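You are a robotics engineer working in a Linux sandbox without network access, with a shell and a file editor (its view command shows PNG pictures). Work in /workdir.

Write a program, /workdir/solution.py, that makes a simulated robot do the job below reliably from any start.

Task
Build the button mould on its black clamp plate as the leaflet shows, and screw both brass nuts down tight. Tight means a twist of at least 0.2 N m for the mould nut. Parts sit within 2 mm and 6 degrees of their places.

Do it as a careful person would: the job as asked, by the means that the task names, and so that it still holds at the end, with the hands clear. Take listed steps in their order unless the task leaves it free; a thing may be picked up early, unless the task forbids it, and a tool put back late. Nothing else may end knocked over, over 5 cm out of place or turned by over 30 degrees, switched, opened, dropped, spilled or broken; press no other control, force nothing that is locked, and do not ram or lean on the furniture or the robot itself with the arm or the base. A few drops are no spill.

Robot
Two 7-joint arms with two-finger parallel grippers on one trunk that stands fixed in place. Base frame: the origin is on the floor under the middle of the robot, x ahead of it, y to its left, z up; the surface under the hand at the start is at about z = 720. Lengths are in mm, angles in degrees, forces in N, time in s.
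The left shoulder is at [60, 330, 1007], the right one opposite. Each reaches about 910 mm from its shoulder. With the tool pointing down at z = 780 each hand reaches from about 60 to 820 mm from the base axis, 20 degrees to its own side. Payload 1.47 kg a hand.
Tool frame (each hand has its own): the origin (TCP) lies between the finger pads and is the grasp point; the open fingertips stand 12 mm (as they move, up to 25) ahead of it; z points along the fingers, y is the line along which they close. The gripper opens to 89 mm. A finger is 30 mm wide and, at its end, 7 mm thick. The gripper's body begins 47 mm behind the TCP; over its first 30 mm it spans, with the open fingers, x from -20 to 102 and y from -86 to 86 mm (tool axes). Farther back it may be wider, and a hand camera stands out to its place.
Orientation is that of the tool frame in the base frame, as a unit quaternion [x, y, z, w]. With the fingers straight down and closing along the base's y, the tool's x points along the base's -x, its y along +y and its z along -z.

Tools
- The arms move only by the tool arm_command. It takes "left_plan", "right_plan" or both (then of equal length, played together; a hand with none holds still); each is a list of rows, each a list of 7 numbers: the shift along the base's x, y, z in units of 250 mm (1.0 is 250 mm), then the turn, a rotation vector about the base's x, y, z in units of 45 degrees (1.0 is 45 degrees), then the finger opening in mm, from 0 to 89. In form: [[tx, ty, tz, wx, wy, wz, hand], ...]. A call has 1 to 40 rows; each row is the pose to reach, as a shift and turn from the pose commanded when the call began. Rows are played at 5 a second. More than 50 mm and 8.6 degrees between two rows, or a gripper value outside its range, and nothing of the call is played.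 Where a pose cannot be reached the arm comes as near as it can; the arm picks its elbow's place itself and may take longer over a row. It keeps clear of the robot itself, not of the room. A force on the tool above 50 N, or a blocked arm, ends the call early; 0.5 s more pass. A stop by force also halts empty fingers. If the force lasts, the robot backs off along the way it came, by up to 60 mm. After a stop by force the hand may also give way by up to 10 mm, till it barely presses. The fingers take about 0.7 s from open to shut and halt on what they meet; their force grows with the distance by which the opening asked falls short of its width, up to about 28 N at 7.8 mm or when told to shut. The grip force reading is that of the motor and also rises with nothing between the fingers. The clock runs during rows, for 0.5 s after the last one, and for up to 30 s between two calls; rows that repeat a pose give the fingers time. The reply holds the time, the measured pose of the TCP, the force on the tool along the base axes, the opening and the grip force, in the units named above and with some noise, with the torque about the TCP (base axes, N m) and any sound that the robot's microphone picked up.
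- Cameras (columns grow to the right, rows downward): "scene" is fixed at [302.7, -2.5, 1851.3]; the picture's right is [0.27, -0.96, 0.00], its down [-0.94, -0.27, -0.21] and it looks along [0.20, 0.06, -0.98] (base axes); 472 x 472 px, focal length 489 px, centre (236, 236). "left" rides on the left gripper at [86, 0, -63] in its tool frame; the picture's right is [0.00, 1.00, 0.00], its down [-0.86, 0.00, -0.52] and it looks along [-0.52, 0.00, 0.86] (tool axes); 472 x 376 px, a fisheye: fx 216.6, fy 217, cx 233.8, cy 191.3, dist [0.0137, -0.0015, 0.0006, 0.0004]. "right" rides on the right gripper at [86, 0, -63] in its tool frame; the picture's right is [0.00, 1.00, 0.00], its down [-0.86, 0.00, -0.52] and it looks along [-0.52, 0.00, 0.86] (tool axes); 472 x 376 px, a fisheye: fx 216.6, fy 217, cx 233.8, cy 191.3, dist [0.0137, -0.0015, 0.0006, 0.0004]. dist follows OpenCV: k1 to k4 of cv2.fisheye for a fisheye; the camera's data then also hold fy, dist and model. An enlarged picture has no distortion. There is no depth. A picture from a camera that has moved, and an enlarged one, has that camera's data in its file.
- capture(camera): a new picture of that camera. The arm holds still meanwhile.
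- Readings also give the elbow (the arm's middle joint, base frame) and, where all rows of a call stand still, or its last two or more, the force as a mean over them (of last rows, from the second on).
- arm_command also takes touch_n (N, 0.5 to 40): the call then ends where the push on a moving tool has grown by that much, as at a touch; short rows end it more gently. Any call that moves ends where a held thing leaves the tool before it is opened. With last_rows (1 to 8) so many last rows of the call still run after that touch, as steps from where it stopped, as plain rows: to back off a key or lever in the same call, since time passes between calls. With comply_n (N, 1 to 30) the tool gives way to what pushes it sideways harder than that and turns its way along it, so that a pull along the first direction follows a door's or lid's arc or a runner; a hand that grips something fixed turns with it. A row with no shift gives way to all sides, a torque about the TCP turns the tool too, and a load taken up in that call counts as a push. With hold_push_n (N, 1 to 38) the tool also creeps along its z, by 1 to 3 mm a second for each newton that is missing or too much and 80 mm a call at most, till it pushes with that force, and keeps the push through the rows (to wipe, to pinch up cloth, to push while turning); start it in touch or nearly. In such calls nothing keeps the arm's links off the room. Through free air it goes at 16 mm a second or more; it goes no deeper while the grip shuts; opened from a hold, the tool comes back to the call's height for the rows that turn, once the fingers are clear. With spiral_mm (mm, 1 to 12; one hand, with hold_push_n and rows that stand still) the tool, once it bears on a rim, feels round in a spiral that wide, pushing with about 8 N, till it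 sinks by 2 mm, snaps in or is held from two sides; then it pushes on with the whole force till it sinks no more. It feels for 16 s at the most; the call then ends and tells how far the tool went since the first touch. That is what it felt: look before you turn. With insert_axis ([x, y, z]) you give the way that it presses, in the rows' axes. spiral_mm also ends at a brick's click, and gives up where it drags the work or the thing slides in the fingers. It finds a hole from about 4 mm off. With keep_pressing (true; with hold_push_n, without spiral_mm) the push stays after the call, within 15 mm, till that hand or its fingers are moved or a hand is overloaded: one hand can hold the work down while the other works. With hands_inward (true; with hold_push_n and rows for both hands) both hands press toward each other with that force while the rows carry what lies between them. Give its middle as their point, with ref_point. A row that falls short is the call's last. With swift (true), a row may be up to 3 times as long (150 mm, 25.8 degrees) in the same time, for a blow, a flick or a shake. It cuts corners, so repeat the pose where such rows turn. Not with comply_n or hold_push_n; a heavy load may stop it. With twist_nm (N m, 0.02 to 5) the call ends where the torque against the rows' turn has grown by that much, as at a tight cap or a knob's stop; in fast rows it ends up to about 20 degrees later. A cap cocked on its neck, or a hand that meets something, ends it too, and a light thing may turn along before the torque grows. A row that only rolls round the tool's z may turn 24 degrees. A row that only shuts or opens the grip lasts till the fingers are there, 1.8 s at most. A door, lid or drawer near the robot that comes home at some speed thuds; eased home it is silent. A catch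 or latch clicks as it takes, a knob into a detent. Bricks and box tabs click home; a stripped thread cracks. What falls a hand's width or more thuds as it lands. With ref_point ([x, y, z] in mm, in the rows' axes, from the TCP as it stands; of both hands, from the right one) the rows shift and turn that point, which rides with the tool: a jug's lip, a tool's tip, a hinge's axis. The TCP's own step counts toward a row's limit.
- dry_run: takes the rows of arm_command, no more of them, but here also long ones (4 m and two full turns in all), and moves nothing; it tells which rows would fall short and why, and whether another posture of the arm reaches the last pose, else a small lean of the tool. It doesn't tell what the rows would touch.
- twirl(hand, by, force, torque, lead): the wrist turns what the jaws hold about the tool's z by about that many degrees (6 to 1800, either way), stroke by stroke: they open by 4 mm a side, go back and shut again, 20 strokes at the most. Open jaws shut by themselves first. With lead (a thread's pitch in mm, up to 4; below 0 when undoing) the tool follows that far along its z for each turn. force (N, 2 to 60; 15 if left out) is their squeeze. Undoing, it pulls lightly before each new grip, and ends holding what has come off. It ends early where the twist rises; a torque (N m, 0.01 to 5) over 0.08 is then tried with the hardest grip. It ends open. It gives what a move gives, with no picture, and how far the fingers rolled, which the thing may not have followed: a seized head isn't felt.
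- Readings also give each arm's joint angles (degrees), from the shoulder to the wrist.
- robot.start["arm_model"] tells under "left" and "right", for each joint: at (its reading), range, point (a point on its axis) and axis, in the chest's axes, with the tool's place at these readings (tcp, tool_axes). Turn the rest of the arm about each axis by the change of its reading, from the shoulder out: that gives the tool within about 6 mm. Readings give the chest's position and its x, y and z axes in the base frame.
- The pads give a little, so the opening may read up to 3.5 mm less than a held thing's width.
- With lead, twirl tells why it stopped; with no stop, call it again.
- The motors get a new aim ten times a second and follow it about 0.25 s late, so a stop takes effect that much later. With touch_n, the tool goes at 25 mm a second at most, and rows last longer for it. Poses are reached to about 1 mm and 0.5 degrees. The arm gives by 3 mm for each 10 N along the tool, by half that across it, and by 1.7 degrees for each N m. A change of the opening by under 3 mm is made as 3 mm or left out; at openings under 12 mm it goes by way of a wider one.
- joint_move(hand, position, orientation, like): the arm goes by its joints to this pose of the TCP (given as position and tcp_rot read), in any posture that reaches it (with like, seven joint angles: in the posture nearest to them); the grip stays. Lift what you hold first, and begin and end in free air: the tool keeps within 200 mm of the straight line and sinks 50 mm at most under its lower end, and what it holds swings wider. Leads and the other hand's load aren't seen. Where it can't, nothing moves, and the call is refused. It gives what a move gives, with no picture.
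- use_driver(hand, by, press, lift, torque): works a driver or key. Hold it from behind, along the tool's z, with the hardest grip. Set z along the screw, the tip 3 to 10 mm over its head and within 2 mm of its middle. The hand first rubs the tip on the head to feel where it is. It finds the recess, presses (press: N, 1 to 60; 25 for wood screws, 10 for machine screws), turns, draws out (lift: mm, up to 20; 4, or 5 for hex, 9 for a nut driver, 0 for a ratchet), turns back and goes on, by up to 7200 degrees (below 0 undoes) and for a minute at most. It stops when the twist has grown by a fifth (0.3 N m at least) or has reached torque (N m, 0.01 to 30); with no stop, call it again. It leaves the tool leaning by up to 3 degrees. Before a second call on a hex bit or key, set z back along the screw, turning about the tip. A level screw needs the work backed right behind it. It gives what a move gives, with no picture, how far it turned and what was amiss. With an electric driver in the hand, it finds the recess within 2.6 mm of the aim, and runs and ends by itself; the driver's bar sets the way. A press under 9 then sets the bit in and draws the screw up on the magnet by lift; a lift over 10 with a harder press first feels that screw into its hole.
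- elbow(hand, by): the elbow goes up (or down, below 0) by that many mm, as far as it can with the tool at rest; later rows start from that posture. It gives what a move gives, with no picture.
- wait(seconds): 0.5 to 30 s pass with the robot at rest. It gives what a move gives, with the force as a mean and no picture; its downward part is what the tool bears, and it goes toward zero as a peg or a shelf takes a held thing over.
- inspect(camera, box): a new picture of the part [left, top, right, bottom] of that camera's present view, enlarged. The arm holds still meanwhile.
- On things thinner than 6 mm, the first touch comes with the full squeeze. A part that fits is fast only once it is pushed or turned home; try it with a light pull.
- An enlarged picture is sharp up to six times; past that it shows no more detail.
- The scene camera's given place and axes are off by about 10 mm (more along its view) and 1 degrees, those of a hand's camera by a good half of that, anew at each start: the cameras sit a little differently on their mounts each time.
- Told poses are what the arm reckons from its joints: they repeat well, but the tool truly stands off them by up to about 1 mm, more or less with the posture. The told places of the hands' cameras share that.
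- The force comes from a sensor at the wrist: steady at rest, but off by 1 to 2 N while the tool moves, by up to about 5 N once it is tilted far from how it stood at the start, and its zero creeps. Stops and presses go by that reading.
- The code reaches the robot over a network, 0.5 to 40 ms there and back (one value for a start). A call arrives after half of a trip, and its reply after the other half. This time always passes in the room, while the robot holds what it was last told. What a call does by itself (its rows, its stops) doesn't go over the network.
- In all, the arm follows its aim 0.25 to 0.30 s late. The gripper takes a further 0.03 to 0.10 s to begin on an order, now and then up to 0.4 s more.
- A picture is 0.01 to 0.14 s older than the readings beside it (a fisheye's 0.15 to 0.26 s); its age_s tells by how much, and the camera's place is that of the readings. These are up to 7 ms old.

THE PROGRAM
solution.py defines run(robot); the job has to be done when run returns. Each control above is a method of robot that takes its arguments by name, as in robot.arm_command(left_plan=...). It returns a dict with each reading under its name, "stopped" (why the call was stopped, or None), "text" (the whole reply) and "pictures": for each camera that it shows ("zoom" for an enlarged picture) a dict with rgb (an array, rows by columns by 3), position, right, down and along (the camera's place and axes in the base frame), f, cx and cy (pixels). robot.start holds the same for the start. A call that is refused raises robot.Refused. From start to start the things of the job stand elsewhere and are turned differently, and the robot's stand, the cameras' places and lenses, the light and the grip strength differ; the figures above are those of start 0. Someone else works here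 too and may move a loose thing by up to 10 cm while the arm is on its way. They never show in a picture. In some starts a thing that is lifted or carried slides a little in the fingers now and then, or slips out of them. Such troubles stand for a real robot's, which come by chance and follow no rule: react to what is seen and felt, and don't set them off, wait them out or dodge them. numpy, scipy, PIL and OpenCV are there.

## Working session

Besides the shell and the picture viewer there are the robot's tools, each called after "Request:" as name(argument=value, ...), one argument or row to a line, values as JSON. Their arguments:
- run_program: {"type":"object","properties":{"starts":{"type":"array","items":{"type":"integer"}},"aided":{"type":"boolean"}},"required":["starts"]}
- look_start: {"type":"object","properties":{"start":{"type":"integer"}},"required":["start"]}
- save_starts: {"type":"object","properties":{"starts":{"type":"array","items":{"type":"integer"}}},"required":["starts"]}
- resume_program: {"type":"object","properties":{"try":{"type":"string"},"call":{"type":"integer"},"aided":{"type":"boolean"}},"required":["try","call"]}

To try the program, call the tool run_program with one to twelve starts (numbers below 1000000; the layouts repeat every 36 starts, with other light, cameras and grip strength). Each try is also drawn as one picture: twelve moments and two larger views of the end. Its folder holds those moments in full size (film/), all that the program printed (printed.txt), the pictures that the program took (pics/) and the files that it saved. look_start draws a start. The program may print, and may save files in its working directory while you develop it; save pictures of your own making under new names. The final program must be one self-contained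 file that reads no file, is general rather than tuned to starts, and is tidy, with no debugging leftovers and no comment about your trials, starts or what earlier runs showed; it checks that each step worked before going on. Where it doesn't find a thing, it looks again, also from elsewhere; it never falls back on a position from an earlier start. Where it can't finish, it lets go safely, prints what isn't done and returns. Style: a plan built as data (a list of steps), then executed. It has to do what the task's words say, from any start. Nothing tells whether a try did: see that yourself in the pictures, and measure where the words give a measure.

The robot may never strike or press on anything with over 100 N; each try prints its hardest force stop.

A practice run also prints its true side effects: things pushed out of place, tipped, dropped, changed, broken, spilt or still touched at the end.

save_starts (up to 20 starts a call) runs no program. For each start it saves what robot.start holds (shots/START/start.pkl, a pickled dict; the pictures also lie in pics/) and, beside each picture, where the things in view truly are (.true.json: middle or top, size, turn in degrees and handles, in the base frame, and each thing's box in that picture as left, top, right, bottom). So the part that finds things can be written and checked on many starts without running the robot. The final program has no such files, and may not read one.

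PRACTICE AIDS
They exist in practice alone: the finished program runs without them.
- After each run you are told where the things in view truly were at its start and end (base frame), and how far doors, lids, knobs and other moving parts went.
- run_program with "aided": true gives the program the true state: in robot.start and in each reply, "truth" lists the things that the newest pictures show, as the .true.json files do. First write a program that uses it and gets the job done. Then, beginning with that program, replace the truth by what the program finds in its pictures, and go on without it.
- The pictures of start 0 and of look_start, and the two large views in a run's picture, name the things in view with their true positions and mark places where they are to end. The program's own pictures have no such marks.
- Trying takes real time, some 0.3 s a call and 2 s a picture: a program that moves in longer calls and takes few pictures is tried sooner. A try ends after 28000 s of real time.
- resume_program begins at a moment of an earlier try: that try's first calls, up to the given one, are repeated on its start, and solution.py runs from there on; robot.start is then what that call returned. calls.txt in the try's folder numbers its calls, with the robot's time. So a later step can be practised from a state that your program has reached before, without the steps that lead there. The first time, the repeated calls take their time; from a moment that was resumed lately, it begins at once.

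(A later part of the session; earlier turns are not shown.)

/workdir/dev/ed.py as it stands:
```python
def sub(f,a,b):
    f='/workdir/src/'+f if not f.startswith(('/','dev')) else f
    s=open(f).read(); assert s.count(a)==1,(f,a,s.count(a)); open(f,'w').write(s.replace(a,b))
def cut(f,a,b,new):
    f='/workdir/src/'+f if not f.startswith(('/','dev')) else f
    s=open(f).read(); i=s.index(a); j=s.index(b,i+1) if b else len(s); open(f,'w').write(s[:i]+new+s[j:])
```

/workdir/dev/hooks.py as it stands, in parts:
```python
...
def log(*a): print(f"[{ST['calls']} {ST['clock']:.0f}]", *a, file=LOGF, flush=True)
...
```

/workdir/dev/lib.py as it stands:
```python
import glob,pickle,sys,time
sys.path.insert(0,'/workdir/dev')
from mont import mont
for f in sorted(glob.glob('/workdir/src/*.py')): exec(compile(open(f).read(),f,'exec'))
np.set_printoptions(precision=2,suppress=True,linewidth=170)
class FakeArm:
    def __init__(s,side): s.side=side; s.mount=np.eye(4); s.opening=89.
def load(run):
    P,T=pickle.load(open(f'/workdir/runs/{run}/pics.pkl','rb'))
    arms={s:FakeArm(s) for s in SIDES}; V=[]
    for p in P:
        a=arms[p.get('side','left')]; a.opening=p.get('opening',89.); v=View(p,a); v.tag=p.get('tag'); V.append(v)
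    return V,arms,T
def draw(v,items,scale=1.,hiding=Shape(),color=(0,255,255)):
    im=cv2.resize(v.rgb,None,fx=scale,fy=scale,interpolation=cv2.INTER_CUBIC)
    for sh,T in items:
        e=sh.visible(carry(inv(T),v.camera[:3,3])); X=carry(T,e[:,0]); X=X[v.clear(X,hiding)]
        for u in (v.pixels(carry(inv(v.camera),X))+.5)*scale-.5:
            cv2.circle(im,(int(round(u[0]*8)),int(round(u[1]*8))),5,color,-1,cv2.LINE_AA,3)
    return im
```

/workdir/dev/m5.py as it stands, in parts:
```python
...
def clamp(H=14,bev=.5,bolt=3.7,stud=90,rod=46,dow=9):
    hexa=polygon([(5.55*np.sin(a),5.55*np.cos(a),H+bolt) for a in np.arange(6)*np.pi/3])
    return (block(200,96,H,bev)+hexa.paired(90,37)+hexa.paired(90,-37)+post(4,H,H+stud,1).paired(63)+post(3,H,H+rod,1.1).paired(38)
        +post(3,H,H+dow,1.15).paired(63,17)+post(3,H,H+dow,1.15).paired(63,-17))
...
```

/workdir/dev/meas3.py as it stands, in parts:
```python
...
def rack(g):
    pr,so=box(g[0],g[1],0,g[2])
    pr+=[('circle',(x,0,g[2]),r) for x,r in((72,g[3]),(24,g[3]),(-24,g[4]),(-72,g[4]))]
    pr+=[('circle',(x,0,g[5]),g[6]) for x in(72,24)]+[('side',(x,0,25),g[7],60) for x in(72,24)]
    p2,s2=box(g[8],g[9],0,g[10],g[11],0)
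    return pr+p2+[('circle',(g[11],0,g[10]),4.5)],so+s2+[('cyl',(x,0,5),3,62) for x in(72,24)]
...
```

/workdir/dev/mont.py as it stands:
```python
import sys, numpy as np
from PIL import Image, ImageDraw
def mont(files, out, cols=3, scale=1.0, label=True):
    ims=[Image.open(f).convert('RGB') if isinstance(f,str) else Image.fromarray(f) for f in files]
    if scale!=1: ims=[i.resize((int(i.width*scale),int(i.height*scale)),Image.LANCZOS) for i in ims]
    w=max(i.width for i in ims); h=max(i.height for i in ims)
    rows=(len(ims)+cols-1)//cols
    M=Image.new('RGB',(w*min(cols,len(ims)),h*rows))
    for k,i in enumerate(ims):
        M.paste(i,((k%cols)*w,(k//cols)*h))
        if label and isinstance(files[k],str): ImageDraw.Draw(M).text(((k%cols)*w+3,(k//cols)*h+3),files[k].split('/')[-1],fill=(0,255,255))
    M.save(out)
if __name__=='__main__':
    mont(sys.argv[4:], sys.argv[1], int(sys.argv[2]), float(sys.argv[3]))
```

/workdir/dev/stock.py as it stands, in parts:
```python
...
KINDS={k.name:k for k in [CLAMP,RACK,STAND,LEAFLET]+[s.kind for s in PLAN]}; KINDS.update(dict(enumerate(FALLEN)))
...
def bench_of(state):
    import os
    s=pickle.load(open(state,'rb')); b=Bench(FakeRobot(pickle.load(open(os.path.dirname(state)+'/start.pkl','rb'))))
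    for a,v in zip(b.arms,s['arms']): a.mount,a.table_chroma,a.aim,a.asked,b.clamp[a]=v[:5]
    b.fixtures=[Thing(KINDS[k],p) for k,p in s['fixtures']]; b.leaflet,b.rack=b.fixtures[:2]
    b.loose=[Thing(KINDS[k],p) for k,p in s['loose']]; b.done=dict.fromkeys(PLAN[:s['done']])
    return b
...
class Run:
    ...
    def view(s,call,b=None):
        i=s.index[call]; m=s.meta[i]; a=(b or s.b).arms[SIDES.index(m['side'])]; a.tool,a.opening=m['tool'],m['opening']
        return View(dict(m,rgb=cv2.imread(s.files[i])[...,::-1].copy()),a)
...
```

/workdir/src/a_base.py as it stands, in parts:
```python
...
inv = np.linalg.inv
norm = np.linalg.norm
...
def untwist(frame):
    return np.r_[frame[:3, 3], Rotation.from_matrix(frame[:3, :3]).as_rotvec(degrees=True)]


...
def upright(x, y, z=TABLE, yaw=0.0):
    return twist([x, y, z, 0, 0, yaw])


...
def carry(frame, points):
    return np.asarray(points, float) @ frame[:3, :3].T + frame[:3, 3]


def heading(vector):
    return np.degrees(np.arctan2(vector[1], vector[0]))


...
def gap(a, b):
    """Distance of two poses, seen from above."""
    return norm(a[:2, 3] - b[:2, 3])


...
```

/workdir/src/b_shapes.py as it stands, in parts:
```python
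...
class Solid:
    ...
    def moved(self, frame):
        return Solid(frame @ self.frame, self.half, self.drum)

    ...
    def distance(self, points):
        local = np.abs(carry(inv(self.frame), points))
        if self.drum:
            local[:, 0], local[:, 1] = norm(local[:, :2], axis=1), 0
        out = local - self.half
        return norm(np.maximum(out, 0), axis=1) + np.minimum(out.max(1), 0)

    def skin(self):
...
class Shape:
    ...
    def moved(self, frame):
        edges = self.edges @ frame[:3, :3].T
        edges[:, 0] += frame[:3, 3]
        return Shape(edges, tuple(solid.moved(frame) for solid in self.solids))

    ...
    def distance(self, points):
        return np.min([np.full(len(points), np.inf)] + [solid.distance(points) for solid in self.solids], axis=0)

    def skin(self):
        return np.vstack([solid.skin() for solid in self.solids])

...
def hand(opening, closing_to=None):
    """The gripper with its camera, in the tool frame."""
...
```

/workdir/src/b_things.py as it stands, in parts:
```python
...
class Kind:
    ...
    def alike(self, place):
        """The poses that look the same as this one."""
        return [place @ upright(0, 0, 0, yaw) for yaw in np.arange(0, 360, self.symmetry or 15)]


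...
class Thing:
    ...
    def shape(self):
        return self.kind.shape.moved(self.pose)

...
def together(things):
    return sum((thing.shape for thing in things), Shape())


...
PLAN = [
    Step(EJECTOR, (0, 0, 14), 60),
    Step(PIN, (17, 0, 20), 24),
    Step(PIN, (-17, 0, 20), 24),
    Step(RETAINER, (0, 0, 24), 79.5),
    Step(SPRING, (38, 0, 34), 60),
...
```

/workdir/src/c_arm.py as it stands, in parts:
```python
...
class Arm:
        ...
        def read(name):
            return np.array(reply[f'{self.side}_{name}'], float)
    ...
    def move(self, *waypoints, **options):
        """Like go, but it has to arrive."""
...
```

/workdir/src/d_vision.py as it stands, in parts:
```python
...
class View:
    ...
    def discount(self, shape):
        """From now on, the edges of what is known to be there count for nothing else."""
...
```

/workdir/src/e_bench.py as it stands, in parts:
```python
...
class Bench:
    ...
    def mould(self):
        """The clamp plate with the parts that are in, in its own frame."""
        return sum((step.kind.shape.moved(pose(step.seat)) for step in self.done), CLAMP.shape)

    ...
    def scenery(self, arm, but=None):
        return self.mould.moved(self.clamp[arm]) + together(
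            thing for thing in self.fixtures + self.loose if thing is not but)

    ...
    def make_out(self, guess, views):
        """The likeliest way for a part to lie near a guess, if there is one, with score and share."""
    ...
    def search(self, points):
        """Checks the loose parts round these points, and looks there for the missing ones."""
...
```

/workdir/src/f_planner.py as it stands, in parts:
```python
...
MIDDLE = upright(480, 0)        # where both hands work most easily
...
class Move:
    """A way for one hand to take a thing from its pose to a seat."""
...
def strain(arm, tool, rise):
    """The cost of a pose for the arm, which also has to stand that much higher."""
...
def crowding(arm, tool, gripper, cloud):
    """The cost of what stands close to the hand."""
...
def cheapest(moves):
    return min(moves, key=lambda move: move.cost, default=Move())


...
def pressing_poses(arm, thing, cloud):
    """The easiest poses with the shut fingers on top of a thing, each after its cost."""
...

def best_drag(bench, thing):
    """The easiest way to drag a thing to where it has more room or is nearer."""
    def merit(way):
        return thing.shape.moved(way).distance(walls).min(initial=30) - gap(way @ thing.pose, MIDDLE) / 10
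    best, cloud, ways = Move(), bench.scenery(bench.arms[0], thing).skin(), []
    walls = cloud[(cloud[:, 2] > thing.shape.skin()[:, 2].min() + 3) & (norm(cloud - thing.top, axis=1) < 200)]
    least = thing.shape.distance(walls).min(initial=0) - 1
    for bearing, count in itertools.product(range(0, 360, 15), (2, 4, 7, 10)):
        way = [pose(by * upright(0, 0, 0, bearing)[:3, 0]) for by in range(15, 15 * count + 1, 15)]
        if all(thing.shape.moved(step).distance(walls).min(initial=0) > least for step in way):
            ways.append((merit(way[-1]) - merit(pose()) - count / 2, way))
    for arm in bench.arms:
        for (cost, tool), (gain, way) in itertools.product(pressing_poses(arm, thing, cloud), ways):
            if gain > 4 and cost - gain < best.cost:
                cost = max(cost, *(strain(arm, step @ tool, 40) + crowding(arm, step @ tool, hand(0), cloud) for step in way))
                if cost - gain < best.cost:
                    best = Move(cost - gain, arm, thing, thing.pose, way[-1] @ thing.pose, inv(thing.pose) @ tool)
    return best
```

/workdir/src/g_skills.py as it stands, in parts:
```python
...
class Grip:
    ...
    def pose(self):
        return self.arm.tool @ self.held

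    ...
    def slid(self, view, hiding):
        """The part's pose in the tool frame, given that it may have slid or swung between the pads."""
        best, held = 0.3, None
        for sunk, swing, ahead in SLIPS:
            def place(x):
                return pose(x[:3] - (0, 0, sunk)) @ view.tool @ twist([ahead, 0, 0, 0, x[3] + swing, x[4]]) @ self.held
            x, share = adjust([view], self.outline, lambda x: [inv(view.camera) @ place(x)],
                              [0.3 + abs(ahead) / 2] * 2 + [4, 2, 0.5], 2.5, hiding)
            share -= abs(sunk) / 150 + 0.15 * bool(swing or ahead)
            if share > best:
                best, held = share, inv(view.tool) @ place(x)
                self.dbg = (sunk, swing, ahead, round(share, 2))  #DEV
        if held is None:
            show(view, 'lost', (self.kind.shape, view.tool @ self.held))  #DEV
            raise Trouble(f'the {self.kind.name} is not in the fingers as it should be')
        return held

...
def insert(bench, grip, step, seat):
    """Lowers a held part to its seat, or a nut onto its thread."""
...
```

```bash
cd /workdir; cat > /tmp/a.py <<'E'
import glob,re,os
n=0
for d in sorted(glob.glob('runs/0*')):
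    if not os.path.exists(d+'/raw.txt') or not os.path.exists(d+'/log.txt'): continue
    L=open(d+'/log.txt').read(); steps=len(re.findall(r'\] STEP',L)); inj='DROP at' in L
    cl=re.search(r'calibrated \w+ \[.*?\] \[\s*(\S+)\s+(\S+)',L)
    raw=open(d+'/raw.txt').read(); out=[]
    for m in re.finditer(r'\[(\d+) \d+\]\s+!stopped \w+ (.*(left the tool|slipped).*)',L):
        c=int(m[1]); st=[x for x in re.finditer(r'\[(\d+) \d+\] (STEP|SHIFT|LIFT) (\w+ \w+).*?(left|right)',L) if int(x[1])<=c][-1]
        blk=re.search(rf'^{c} arm_command (.*?)^{c+1} ',raw,re.S|re.M)
        p=blk and re.search(st[4]+r'_position: \[(.*?)\]',blk[1]); p=[float(x) for x in p[1].split(',')] if p else None
        shut=[int(x[1]) for x in re.finditer(r'\[(\d+) \d+\]\s+shut',L) if int(x[1])<=c]
        out.append(f"{st[2][:2]} {st[3]} +{c-shut[-1] if shut else '?'} "+(f"d=({p[0]-float(cl[1]):.0f},{p[1]-float(cl[2]):.0f}) z{p[2]:.0f}" if p and cl else ''))
    if steps: print(d[5:],steps,'inj'*inj,'; '.join(out))
E
python /tmp/a.py
```

```text
009_start1 4  
011_start1 9  
012_start1 3  
013_start1 9  
014_start2 12  ST core insert +3 
014_start3 4  
016_start2 11  ST core insert +3 Traceback (most recent call last):
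  File "/tmp/a.py", line 9, in <module>
    c=int(m[1]); st=[x for x in re.finditer(r'\[(\d+) \d+\] (STEP|SHIFT|LIFT) (\w+ \w+).*?(left|right)',L) if int(x[1])<=c][-1]
                    ~~~~~~~~~~~~~~~~~~~~~~~~~~~~~~~~~~~~~~~~~~~~~~~~~~~~~~~~~~~~~~~~~~~~~~~~~~~~~~~~~~~~~~~~~~~~~~~~~~~~~~~^^^^
IndexError: list index out of range
```

```bash
cd /workdir; grep -m3 -h -B12 "left the tool" runs/024_start6/raw.txt runs/025_start13/raw.txt | cut -c1-200 | head -40; grep -l "left the tool" runs/*/log.txt runs/*/printed.txt | cut -d/ -f2 | sort -u | tr '\n' ' '
```

```text
left_elbow: [60.1, 337.0, 1305.0]
right_position: [822.6, -20.3, 809.5]
right_tcp_rot: [0.958, 0.127, 0.256, -0.034]
right_force: [0.2, 0.1, 0.2]
right_moment: [-0.06, 0.08, 0.02]
right_opening: 0.0
right_gripper_force: 22.6
right_joint angles: [23.7, 68.9, -2.1, 46.7, -3.9, 34.9, 11.0]
right_elbow: [328.0, -213.9, 1064.1]
right joints allow a turn about the tool's z of: [180.0, -200.0]
chest position: [-0.1, 0.0, 1006.9]
chest axes: [[1.0, 0.0, 0.0], [0.0, 1.0, 0.0], [0.0, 0.0, 1.0]]
stopped in row 3 (right hand): the held thing left the tool; the commanded pose is now the measured one
--
left_elbow: [60.1, 336.9, 1305.2]
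right_position: [574.3, 271.9, 875.0]
right_tcp_rot: [0.888, 0.38, 0.238, -0.103]
right_force: [0.2, 0.1, 0.1]
right_moment: [-0.06, 0.06, 0.01]
right_opening: 0.0
right_gripper_force: 20.2
right_joint angles: [56.8, 52.9, -11.1, 65.9, 11.0, 32.1, -1.7]
right_elbow: [213.0, -113.9, 1143.3]
right joints allow a turn about the tool's z of: [190.0, -200.0]
chest position: [-0.1, 0.0, 1006.9]
chest axes: [[1.0, 0.0, 0.0], [0.0, 1.0, 0.0], [0.0, 0.0, 1.0]]
stopped in row 4 (right hand): the held thing left the tool; the commanded pose is now the measured one
--
left_elbow: [51.1, 367.0, 1302.0]
right_position: [671.1, -57.5, 872.2]
right_tcp_rot: [0.964, 0.251, 0.084, -0.021]
right_force: [-0.5, -0.4, 0.1]
right_moment: [0.06, -0.04, -0.01]
right_opening: 0.0
right_gripper_force: 20.6
right_joint angles: [0.6, 41.3, 31.8, 82.7, -24.9, 52.7, 8.4]
right_elbow: [287.0, -299.9, 1198.0]
right joints allow a turn about the tool's z of: [200.0, -200.0]
chest position: [-0.2, -0.2, 1007.0]
chest axes: [[1.0, 0.0, 0.0001], [0.0, 1.0, 0.0001], [-0.0001, -0.0001, 1.0]]
014_start2 016_start2 020_start2 022_start2 022_start5 022_start6 024_start6 024_start8 025_start0 025_start12 025_start13 025_start6 026_start6 
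```

```bash
cd /workdir; cat > /tmp/a.py <<'E'
import glob,re,os
for d in sorted(glob.glob('runs/0*')):
    if not os.path.exists(d+'/raw.txt') or not os.path.exists(d+'/log.txt'): continue
    L=open(d+'/log.txt').read(); steps=len(re.findall(r'\] STEP',L)); inj='DROP at' in L
    cl=re.search(r'calibrated \w+ \[.*?\] \[\s*(\S+)\s+(\S+)',L)
    raw=open(d+'/raw.txt').read(); out=[]
    for m in re.finditer(r'stopped in row (\d+) \((\w+) hand\): the held thing left',raw):
        pre=raw[:m.start()]; c=int(re.findall(r'^(\d+) arm_command',pre,re.M)[-1]); p=[float(x) for x in re.findall(m[2]+r'_position: \[(.*?)\]',pre)[-1].split(',')]
        st=[x for x in re.finditer(r'\[(\d+) \d+\] (STEP|SHIFT|LIFT) (\w+ \w+)',L) if int(x[1])<=c]; st=st[-1] if st else '????'
        shut=[int(x[1]) for x in re.finditer(r'\[(\d+) \d+\]\s+shut',L) if int(x[1])<=c]
        out.append(f"{st[2][:2]} {st[3]} +{c-shut[-1] if shut else '?'}r{m[1]} "+(f"d=({p[0]-float(cl[1]):.0f},{p[1]-float(cl[2]):.0f}) z{p[2]:.0f}" if cl else str(p)))
    if steps>2 and int(d[5:8])>13: print(d[5:],steps,'inj'*inj,'; '.join(out))
E
python /tmp/a.py; for d in runs/028*; do cat $d/printed.txt; done
```

```text
014_start2 12  ST core insert +3r3 d=(142,-197) z871
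014_start3 4  
016_start2 11  ST core insert +3r3 [753.0, -196.9, 873.1]
021_start2 3  
021_start3 19  
022_start2 28  ST retainer plate +3r4 d=(-84,398) z866; ST return spring +5r5 d=(-0,37) z872; ST mould nut +3r2 d=(-112,57) z799
022_start4 22  
022_start5 34  ST return spring +0r2 d=(-29,-131) z754
022_start6 14  ST retainer plate +3r4 d=(-195,269) z864; ST return spring +3r9 d=(-8,77) z876
023_start2 7  
023_start5 6  
024_start10 20  
024_start11 22  
024_start6 12  ST ejector pin +2r3 d=(113,79) z810; ST return spring +3r4 d=(-136,371) z875
024_start7 19  
024_start8 21  ST ejector plate +3r12 d=(1,-56) z869; ST core plate +3r5 d=(36,344) z870; ST mould nut +2r3 d=(-195,-222) z763
024_start9 19  
025_start0 20  ST return spring +3r10 d=(-24,63) z872; ST return spring +3r13 d=(6,-125) z872
025_start1 18  
025_start12 4  ST ejector pin +2r3 d=(118,78) z809; ST ejector pin +3r6 d=(45,43) z913
025_start13 22  ST cavity plate +3r10 d=(11,-107) z872; SH mould nut +3r9 d=(-73,-132) z873
025_start14 19  
025_start6 18  ST riser block +3r5 d=(-51,303) z894; SH mould nut +3r4 d=(-248,130) z870; SH mould nut +3r5 d=(-204,130) z870; SH mould nut +3r4 d=(-234,99) z870
026_start1 30 inj 
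026_start3 17 inj 
026_start4 27 inj 
026_start6 30 inj ST ejector pin +18r6 d=(-18,13) z887; ST retainer plate +3r15 d=(1,-69) z867; SH core plate +3r6 d=(-194,97) z870; SH core plate +3r5 d=(-190,69) z869; ST riser block +3r4 d=(-32,352) z892; ST core plate +3r6 d=(-120,69) z873
027_start10 12 inj 
027_start11 11 inj 
027_start5 17 inj 
027_start7 36 inj 
027_start9 35 inj 
029_start10 16 inj 
029_start14 6 inj 
029_start2 4 inj 
029_start3 10 inj 
029_start7 10 inj 
034_start38 6 inj 
034_start39 17 inj 
034_start43 10 inj 
The mould is built and both nuts are tight.
The mould is built and both nuts are tight.
```

```bash
cd /workdir; awk -F'[][ ]' '$2>=86 && $2<=200' runs/034_start39/log.txt | grep -vE "noted|overhead|hover|shut|in hand" | cut -c1-170 | head -60; python dev/mont.py /tmp/o.png 4 0.55 $(ls runs/034_start39/ov/*check* runs/034_start39/ov/*mould* | sort | head -12)
```

```text
[87 130] TRUTH [('ejector plate', [434.0, 60.0, 725.0], 6.0, 0)]
[87 130]   rated [('fallen ejector plate', 0.69, 0.96, 433, 60, 720, 6), ('ejector plate', 0.64, 0.9, 433, 60, 720, 6), ('fallen ejector plate', 0.26, 0.46, 437, 38, 720,
[93 149]    marks 0.94
[93 149]    close ejector plate 0.65 0.84 [434.  60. 725.] 0 true [([434.0, 60.0, 725.0], 0)]
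[93 149] stock 18 of 18 gone ['ejector plate'] new [('ejector plate', 434, 60, 720, 6)]
[93 149] STEP ejector plate (0, 0, 14) left 5.5 [433.81  59.76 720.     6.14] lean 10 hold [-9.92  0.   27.35] yaw at seat -90
[95 156]    marks 0.98
[104 173]   mould [ 0.12 -0.09  0.04] 0.94 at point [0.09 0.12]
[106 176] DROP at [610.02 -90.28 869.81] opening 0.0
[106 176] TROUBLE the left hand did not get there (injected drop)
[110 179]   check 0 [-0.03  0.24  0.18  0.07 -0.05  0.69] 0.97
[110 179] REVIEW ejector plate True True
[117 186] TRUTH [('ejector pin', [735.0, -18.0, 754.0], -90.0, 0), ('ejector pin', [735.0, -66.0, 754.0], -90.0, 0)]
[117 186] stock 17 of 17 gone [] new []
[117 186] checkpoint 1 real 263 cpu 71
[117 186] STEP ejector pin (17, 0, 20) right 2.3 [734.83 -64.25 724.    15.07] lean 10 hold [-4.28  0.   68.86] yaw at seat 30
[125 199]   hidden
[128 203]   mould [ 0.47 -0.12  0.02] 0.91 at point [0.11 0.47]
[133 213]     down [ 0.34 -0.18  0.23] [-0.8 -0.6  5.1] [-0.07  0.13  0.  ]
[134 213]     lowered [ 0.31 -0.52  0.29 -0.06 -0.08  0.2 ]
[139 219]   check 0 [ 0.17 -0.04  0.54  0.03  0.11  0.  ] 0.99
[139 219] checkpoint 2 real 296 cpu 72
[139 219] STEP ejector pin (-17, 0, 20) right 3.4 [734.6  -16.16 724.    30.07] lean 20 hold [-8.42  0.   70.27] yaw at seat 0
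[150 235]   mould [-0.18  0.12 -0.17] 0.91 at point [-0.17 -0.18]
[155 245]     down [0.73 0.38 0.25] [-0.7 -0.5  5.1] [-0.09  0.13 -0.02]
[156 245]     lowered [ 0.87  0.28  0.04 -0.05 -0.11 -0.08]
[161 251]   check 0 [ 0.2  -0.03  0.53 -0.14 -0.1  -0.  ] 1.0
[161 251] checkpoint 3 real 327 cpu 74
[161 251] STEP retainer plate (0, 0, 24) left 6.5 [725.87 290.29 720.    48.88] lean 10 hold [-3.92  0.   27.35] yaw at seat -90
[173 276] DROP at [616.25 -25.77 869.71] opening 0.0
[173 276] TROUBLE the left hand did not get there (injected drop)
[179 282]   check 0.0 [-0.11  0.14 -9.22 -0.22  0.44  0.46] 0.82
[179 282] REVIEW retainer plate False True
[184 293]   check 0 [ 0.05 -0.33  0.69 -0.    0.09  0.  ] 1.0
[184 293] REVIEW ejector pin True True
[188 296]   check 0 [ 0.21 -0.25 -0.   -0.21 -0.09 -0.  ] 1.0
[188 296] REVIEW ejector pin True True
[194 298] TRUTH [('retainer plate', [671.0, 45.0, 732.0], 171.0, 164)]
[194 298]   rated [('guide pillar', 0.52, 0.58, 574, -187, 736, 0), ('guide pillar', 0.34, 0.69, 608, -79, 745, 0), ('guide pillar', 0.31, 0.63, 608, -79, 745, 0), ('guid
[200 309]    close fallen guide pillar 0.19 0.33 [ 594. -197.  740.] 94 true []
```

View /tmp/o.png

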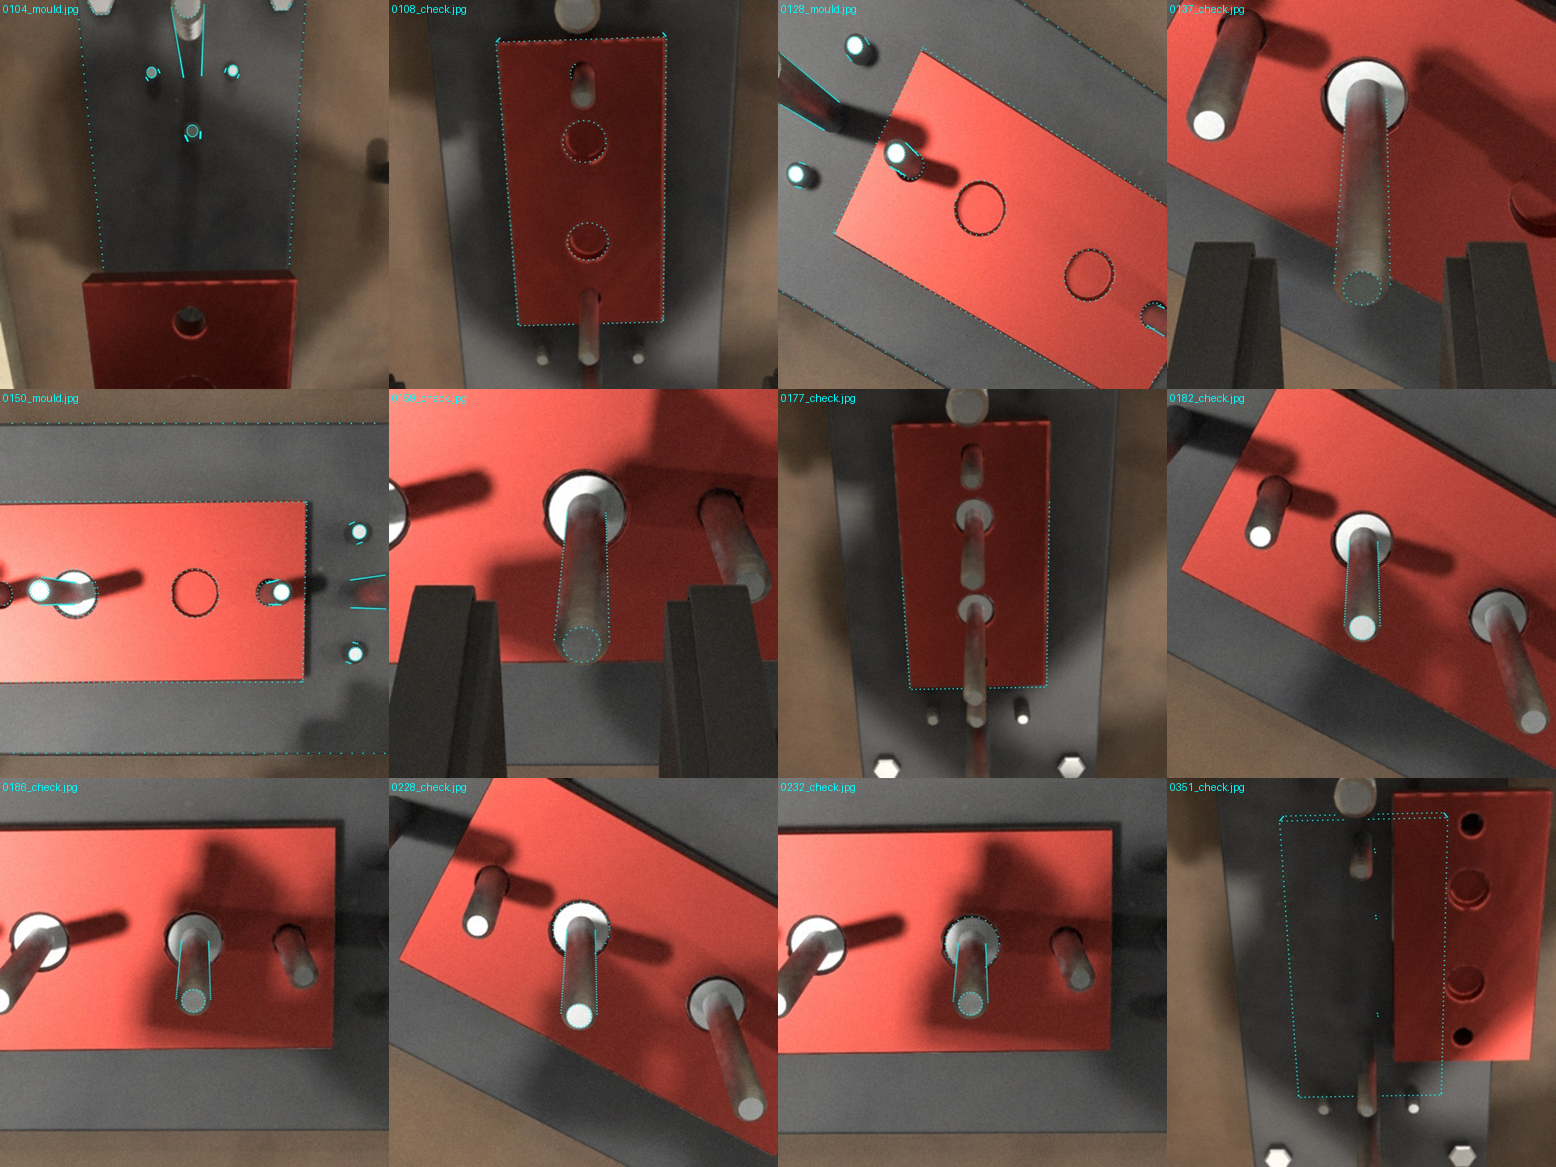

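```bash
cd /workdir; cat >> dev/stock.py <<'E'
def bench_at(f):
    """the bench as a close_ or stock_ dump has it"""
    import os
    d=pickle.load(open(f,'rb')); R=Run(f.split('/')[-2]); b=bench_of(sorted(glob.glob(os.path.dirname(f)+'/state_*.pkl'))[0])
    b.loose=[Thing(KINDS[k],p) for k,p in d['old']]; b.done=dict.fromkeys(PLAN[i] for i in d['done'])
    b.refuted=[Thing(KINDS[k],p) for k,p in d.get('refuted',[])]
    if 'fixtures' in d: b.fixtures=[Thing(KINDS[k],p) for k,p in d['fixtures']]; b.leaflet,b.rack=b.fixtures[:2]
    return b,R,d
def close_case(f):
    b,R,d=bench_at(f); V=[R.view(c,b) for c in d['views']]
    for v in V: v.discount(b.scenery(v.arm))
    return b,Thing(KINDS[d['guess'][0]],d['guess'][1]),V,d['truth']
E
grep -h "lowered" runs/02[4-7]*/log.txt | awk '{gsub(/[][]/," "); print $6}' | sort -n | awk '{a[NR]=$1} END{print NR, a[1],a[2],a[3],a[4],a[5],a[10],a[20]}'; ls runs/034_start45/close*; cat > /tmp/a.py <<'E'
exec(open('/workdir/dev/stock.py').read())
f=sorted(glob.glob('/workdir/runs/034_start45/close*'))[-1]
b,g,V,tr=close_case(f); (sc,sh,t),=b.make_out(g,V); b.loose.append(t); print(untwist(t.pose),tr)
cv2.imwrite('/tmp/o.png',np.hstack([cv2.resize(draw(v,[(t.kind.shape,t.pose)]),(500,400)) for v in V])[...,::-1])
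cloud=b.scenery(b.arms[0],t).skin(); print(b.arms and [[round(c,1) for c,_ in pressing_poses(a,t,cloud)] for a in b.arms])
walls = cloud[(cloud[:, 2] > t.shape.skin()[:, 2].min() + 3) & (norm(cloud - t.top, axis=1) < 200)]
for s in (-1,1): print([round(t.shape.moved(pose((0,s*y,0))).distance(walls).min(),1) for y in range(0,151,15)])
E
python /tmp/a.py
```

```text
292 -4.05 -3.78 -3.32 -2.84 -2.39 -0.74 -0.37
runs/034_start45/close_0102.pkl
runs/034_start45/close_0108.pkl
runs/034_start45/close_0114.pkl
runs/034_start45/close_0120.pkl
runs/034_start45/close_0127.pkl
runs/034_start45/close_0230.pkl
runs/034_start45/close_0281.pkl
runs/034_start45/close_0331.pkl
runs/034_start45/close_0382.pkl
   marks 0.99
[695.08  35.23 728.72 -14.62 -14.61  89.18] [{'name': 'ejector plate', 'centre': [694.0, 35.0, 733.0], 'size': [96.0, 50.0, 10.0], 'yaw': 90.0, 'tilt': 20, 'foot_top_z': [720.0, 747.0]}]
[[np.float64(2.0), np.float64(2.0), np.float64(2.0), np.float64(2.1), np.float64(2.2), np.float64(2.2), np.float64(2.2), np.float64(2.2)], [np.float64(3.1), np.float64(3.1), np.float64(3.1), np.float64(3.3), np.float64(3.3), np.float64(5.1), np.float64(5.1), np.float64(5.1)]]
[np.float64(-0.6), np.float64(-0.6), np.float64(-0.6), np.float64(-0.6), np.float64(-2.9), np.float64(-2.9), np.float64(-2.9), np.float64(-2.9), np.float64(-2.8), np.float64(-2.8), np.float64(-2.8)]
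[np.float64(-0.6), np.float64(-0.6), np.float64(-0.6), np.float64(-0.6), np.float64(-0.7), np.float64(-0.7), np.float64(-0.7), np.float64(-0.7), np.float64(-3.8), np.float64(-4.9), np.float64(-4.9)]
```

View /tmp/o.png

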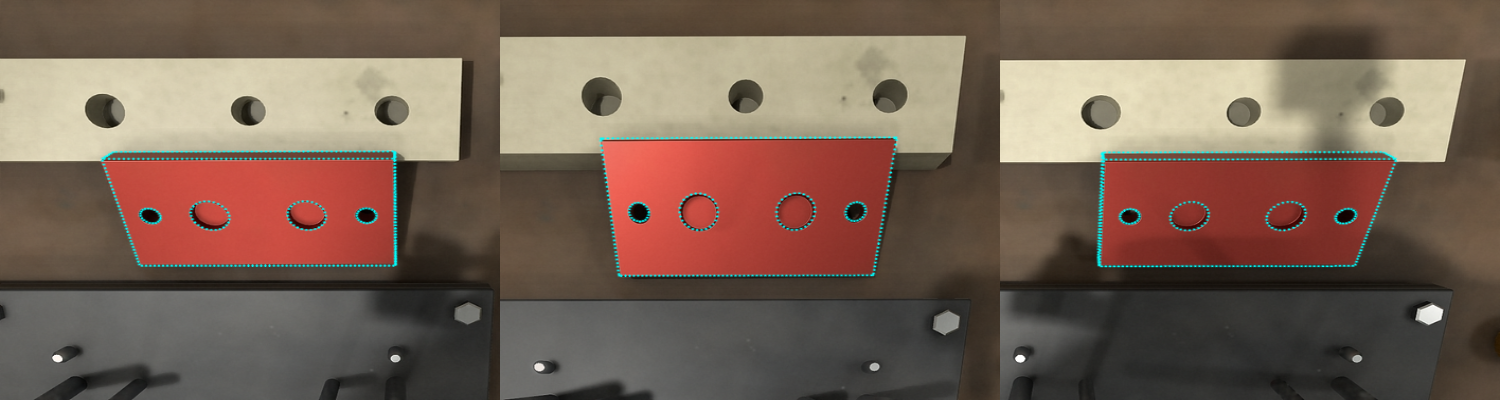

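```bash
cd /workdir; cat > /tmp/e.py <<'E'
import sys; sys.path.insert(0,'/workdir/dev')
from ed import *
cut('f_planner.py','def best_drag',None,'''def best_drag(bench, thing):
    """The easiest way to drag a thing to where the fingers have more room. It may nudge loose parts aside."""
    def merit(way):
        room = scenery.distance(carry(way, fingers)).reshape(-1, 2).min(1).max()
        return min(room, 25) - gap(way @ thing.pose, MIDDLE) / 10

    def meets(shape, way):
        walls = cloud[(cloud[:, 2] > thing.shape.skin()[:, 2].min() + 3) & (shape.distance(cloud) < 0.5)]
        least = thing.shape.distance(walls).min(initial=0) - 1
        return np.logical_or.accumulate([thing.shape.moved(step).distance(walls).min(initial=0) < least for step in way])
    kind, scenery, best, ways = thing.kind, bench.scenery(bench.arms[0], thing), Move(), []
    cloud, fixed = scenery.skin(), bench.mould.moved(bench.clamp[bench.arms[0]]) + together(bench.fixtures)
    fingers = np.vstack([carry(place, (along * kind.size, side * (kind.width / 2 + 8), kind.tips + 3))
                         for place in kind.alike(thing.pose) for along in (0, -.4, .4) for side in (1, -1)])
    for bearing in heading(bench.rack.pose[:, 0]) + np.arange(0, 360, 15):
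        way = [pose(by * upright(0, 0, 0, bearing)[:3, 0]) for by in range(15, 200, 15)]
        blocked, nudges = meets(fixed, way), meets(scenery, way)
        ways += [(merit(way[i]) - merit(pose()) - i / 4, nudges[i], way[:i + 1])
                 for i in range(1, len(way), 2) if not blocked[i]]
    for arm in bench.arms:
        for (cost, tool), (gain, nudge, way) in itertools.product(pressing_poses(arm, thing, cloud), ways):
            if gain > 2 and cost - gain + 20 * nudge < best.cost:
                cost = max(cost, *(strain(arm, step @ tool, 40) + crowding(arm, step @ tool, hand(0), cloud) for step in way))
                best = cheapest([best, Move(cost - gain + 20 * nudge, arm, thing, thing.pose, way[-1] @ thing.pose,
                                            inv(thing.pose) @ tool)])
    return best
''')
sub('g_skills.py','''        if share > best:
            thing.pose, best = found, share
        if share > 0.7:
            break''','''        if share > best and found[2, 3] > move.seat[2, 3] - 4:
            thing.pose, best = found, share
        if best > 0.7:
            break''')
E
python /tmp/e.py; cat > /tmp/a.py <<'E'
exec(open('/workdir/dev/stock.py').read())
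f=sorted(glob.glob('/workdir/runs/034_start45/close*'))[-1]
b,g,V,tr=close_case(f); (sc,sh,t),=b.make_out(g,V); b.loose.append(t); t0=time.time(); m=best_drag(b,t); print(m.cost,m.arm and untwist(m.seat),time.time()-t0)
ims=[]
for f in (sorted(glob.glob('/workdir/runs/034_start38/close*'))[3], sorted(glob.glob('/workdir/runs/034_start43/close*'))[0]):
    b,g,V,tr=close_case(f); (sc,sh,t),=b.make_out(g,V); print(f,sc,sh,untwist(t.pose),tr)
    ims.append(np.hstack([cv2.resize(draw(v,[(t.kind.shape,t.pose)]),(500,400)) for v in V]))
cv2.imwrite('/tmp/o.png',np.vstack(ims)[...,::-1])
E
python /tmp/a.py
```

```text
   marks 0.99
9.159943747754394 [694.98 155.23 728.72 -14.62 -14.61  89.18] 5.671922445297241
/workdir/runs/034_start38/close_0296.pkl 0.4211609661579132 0.495539858728557 [618.06  -0.18 751.69   3.26   3.56  90.92] [{'name': 'retainer plate', 'centre': [634.0, -1.0, 758.0], 'size': [96.0, 50.0, 10.0], 'yaw': -89.0, 'tilt': 59, 'foot_top_z': [734.0, 782.0]}]
   marks 0.29
/workdir/runs/034_start43/close_0102.pkl 0.1551477164030075 0.46347826086956523 [624.58  13.86 757.26  24.84 -21.41  93.58] [{'name': 'ejector plate', 'centre': [626.0, 9.0, 766.0], 'size': [96.0, 50.0, 10.0], 'yaw': 96.0, 'tilt': 35, 'foot_top_z': [734.0, 798.0]}]
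```

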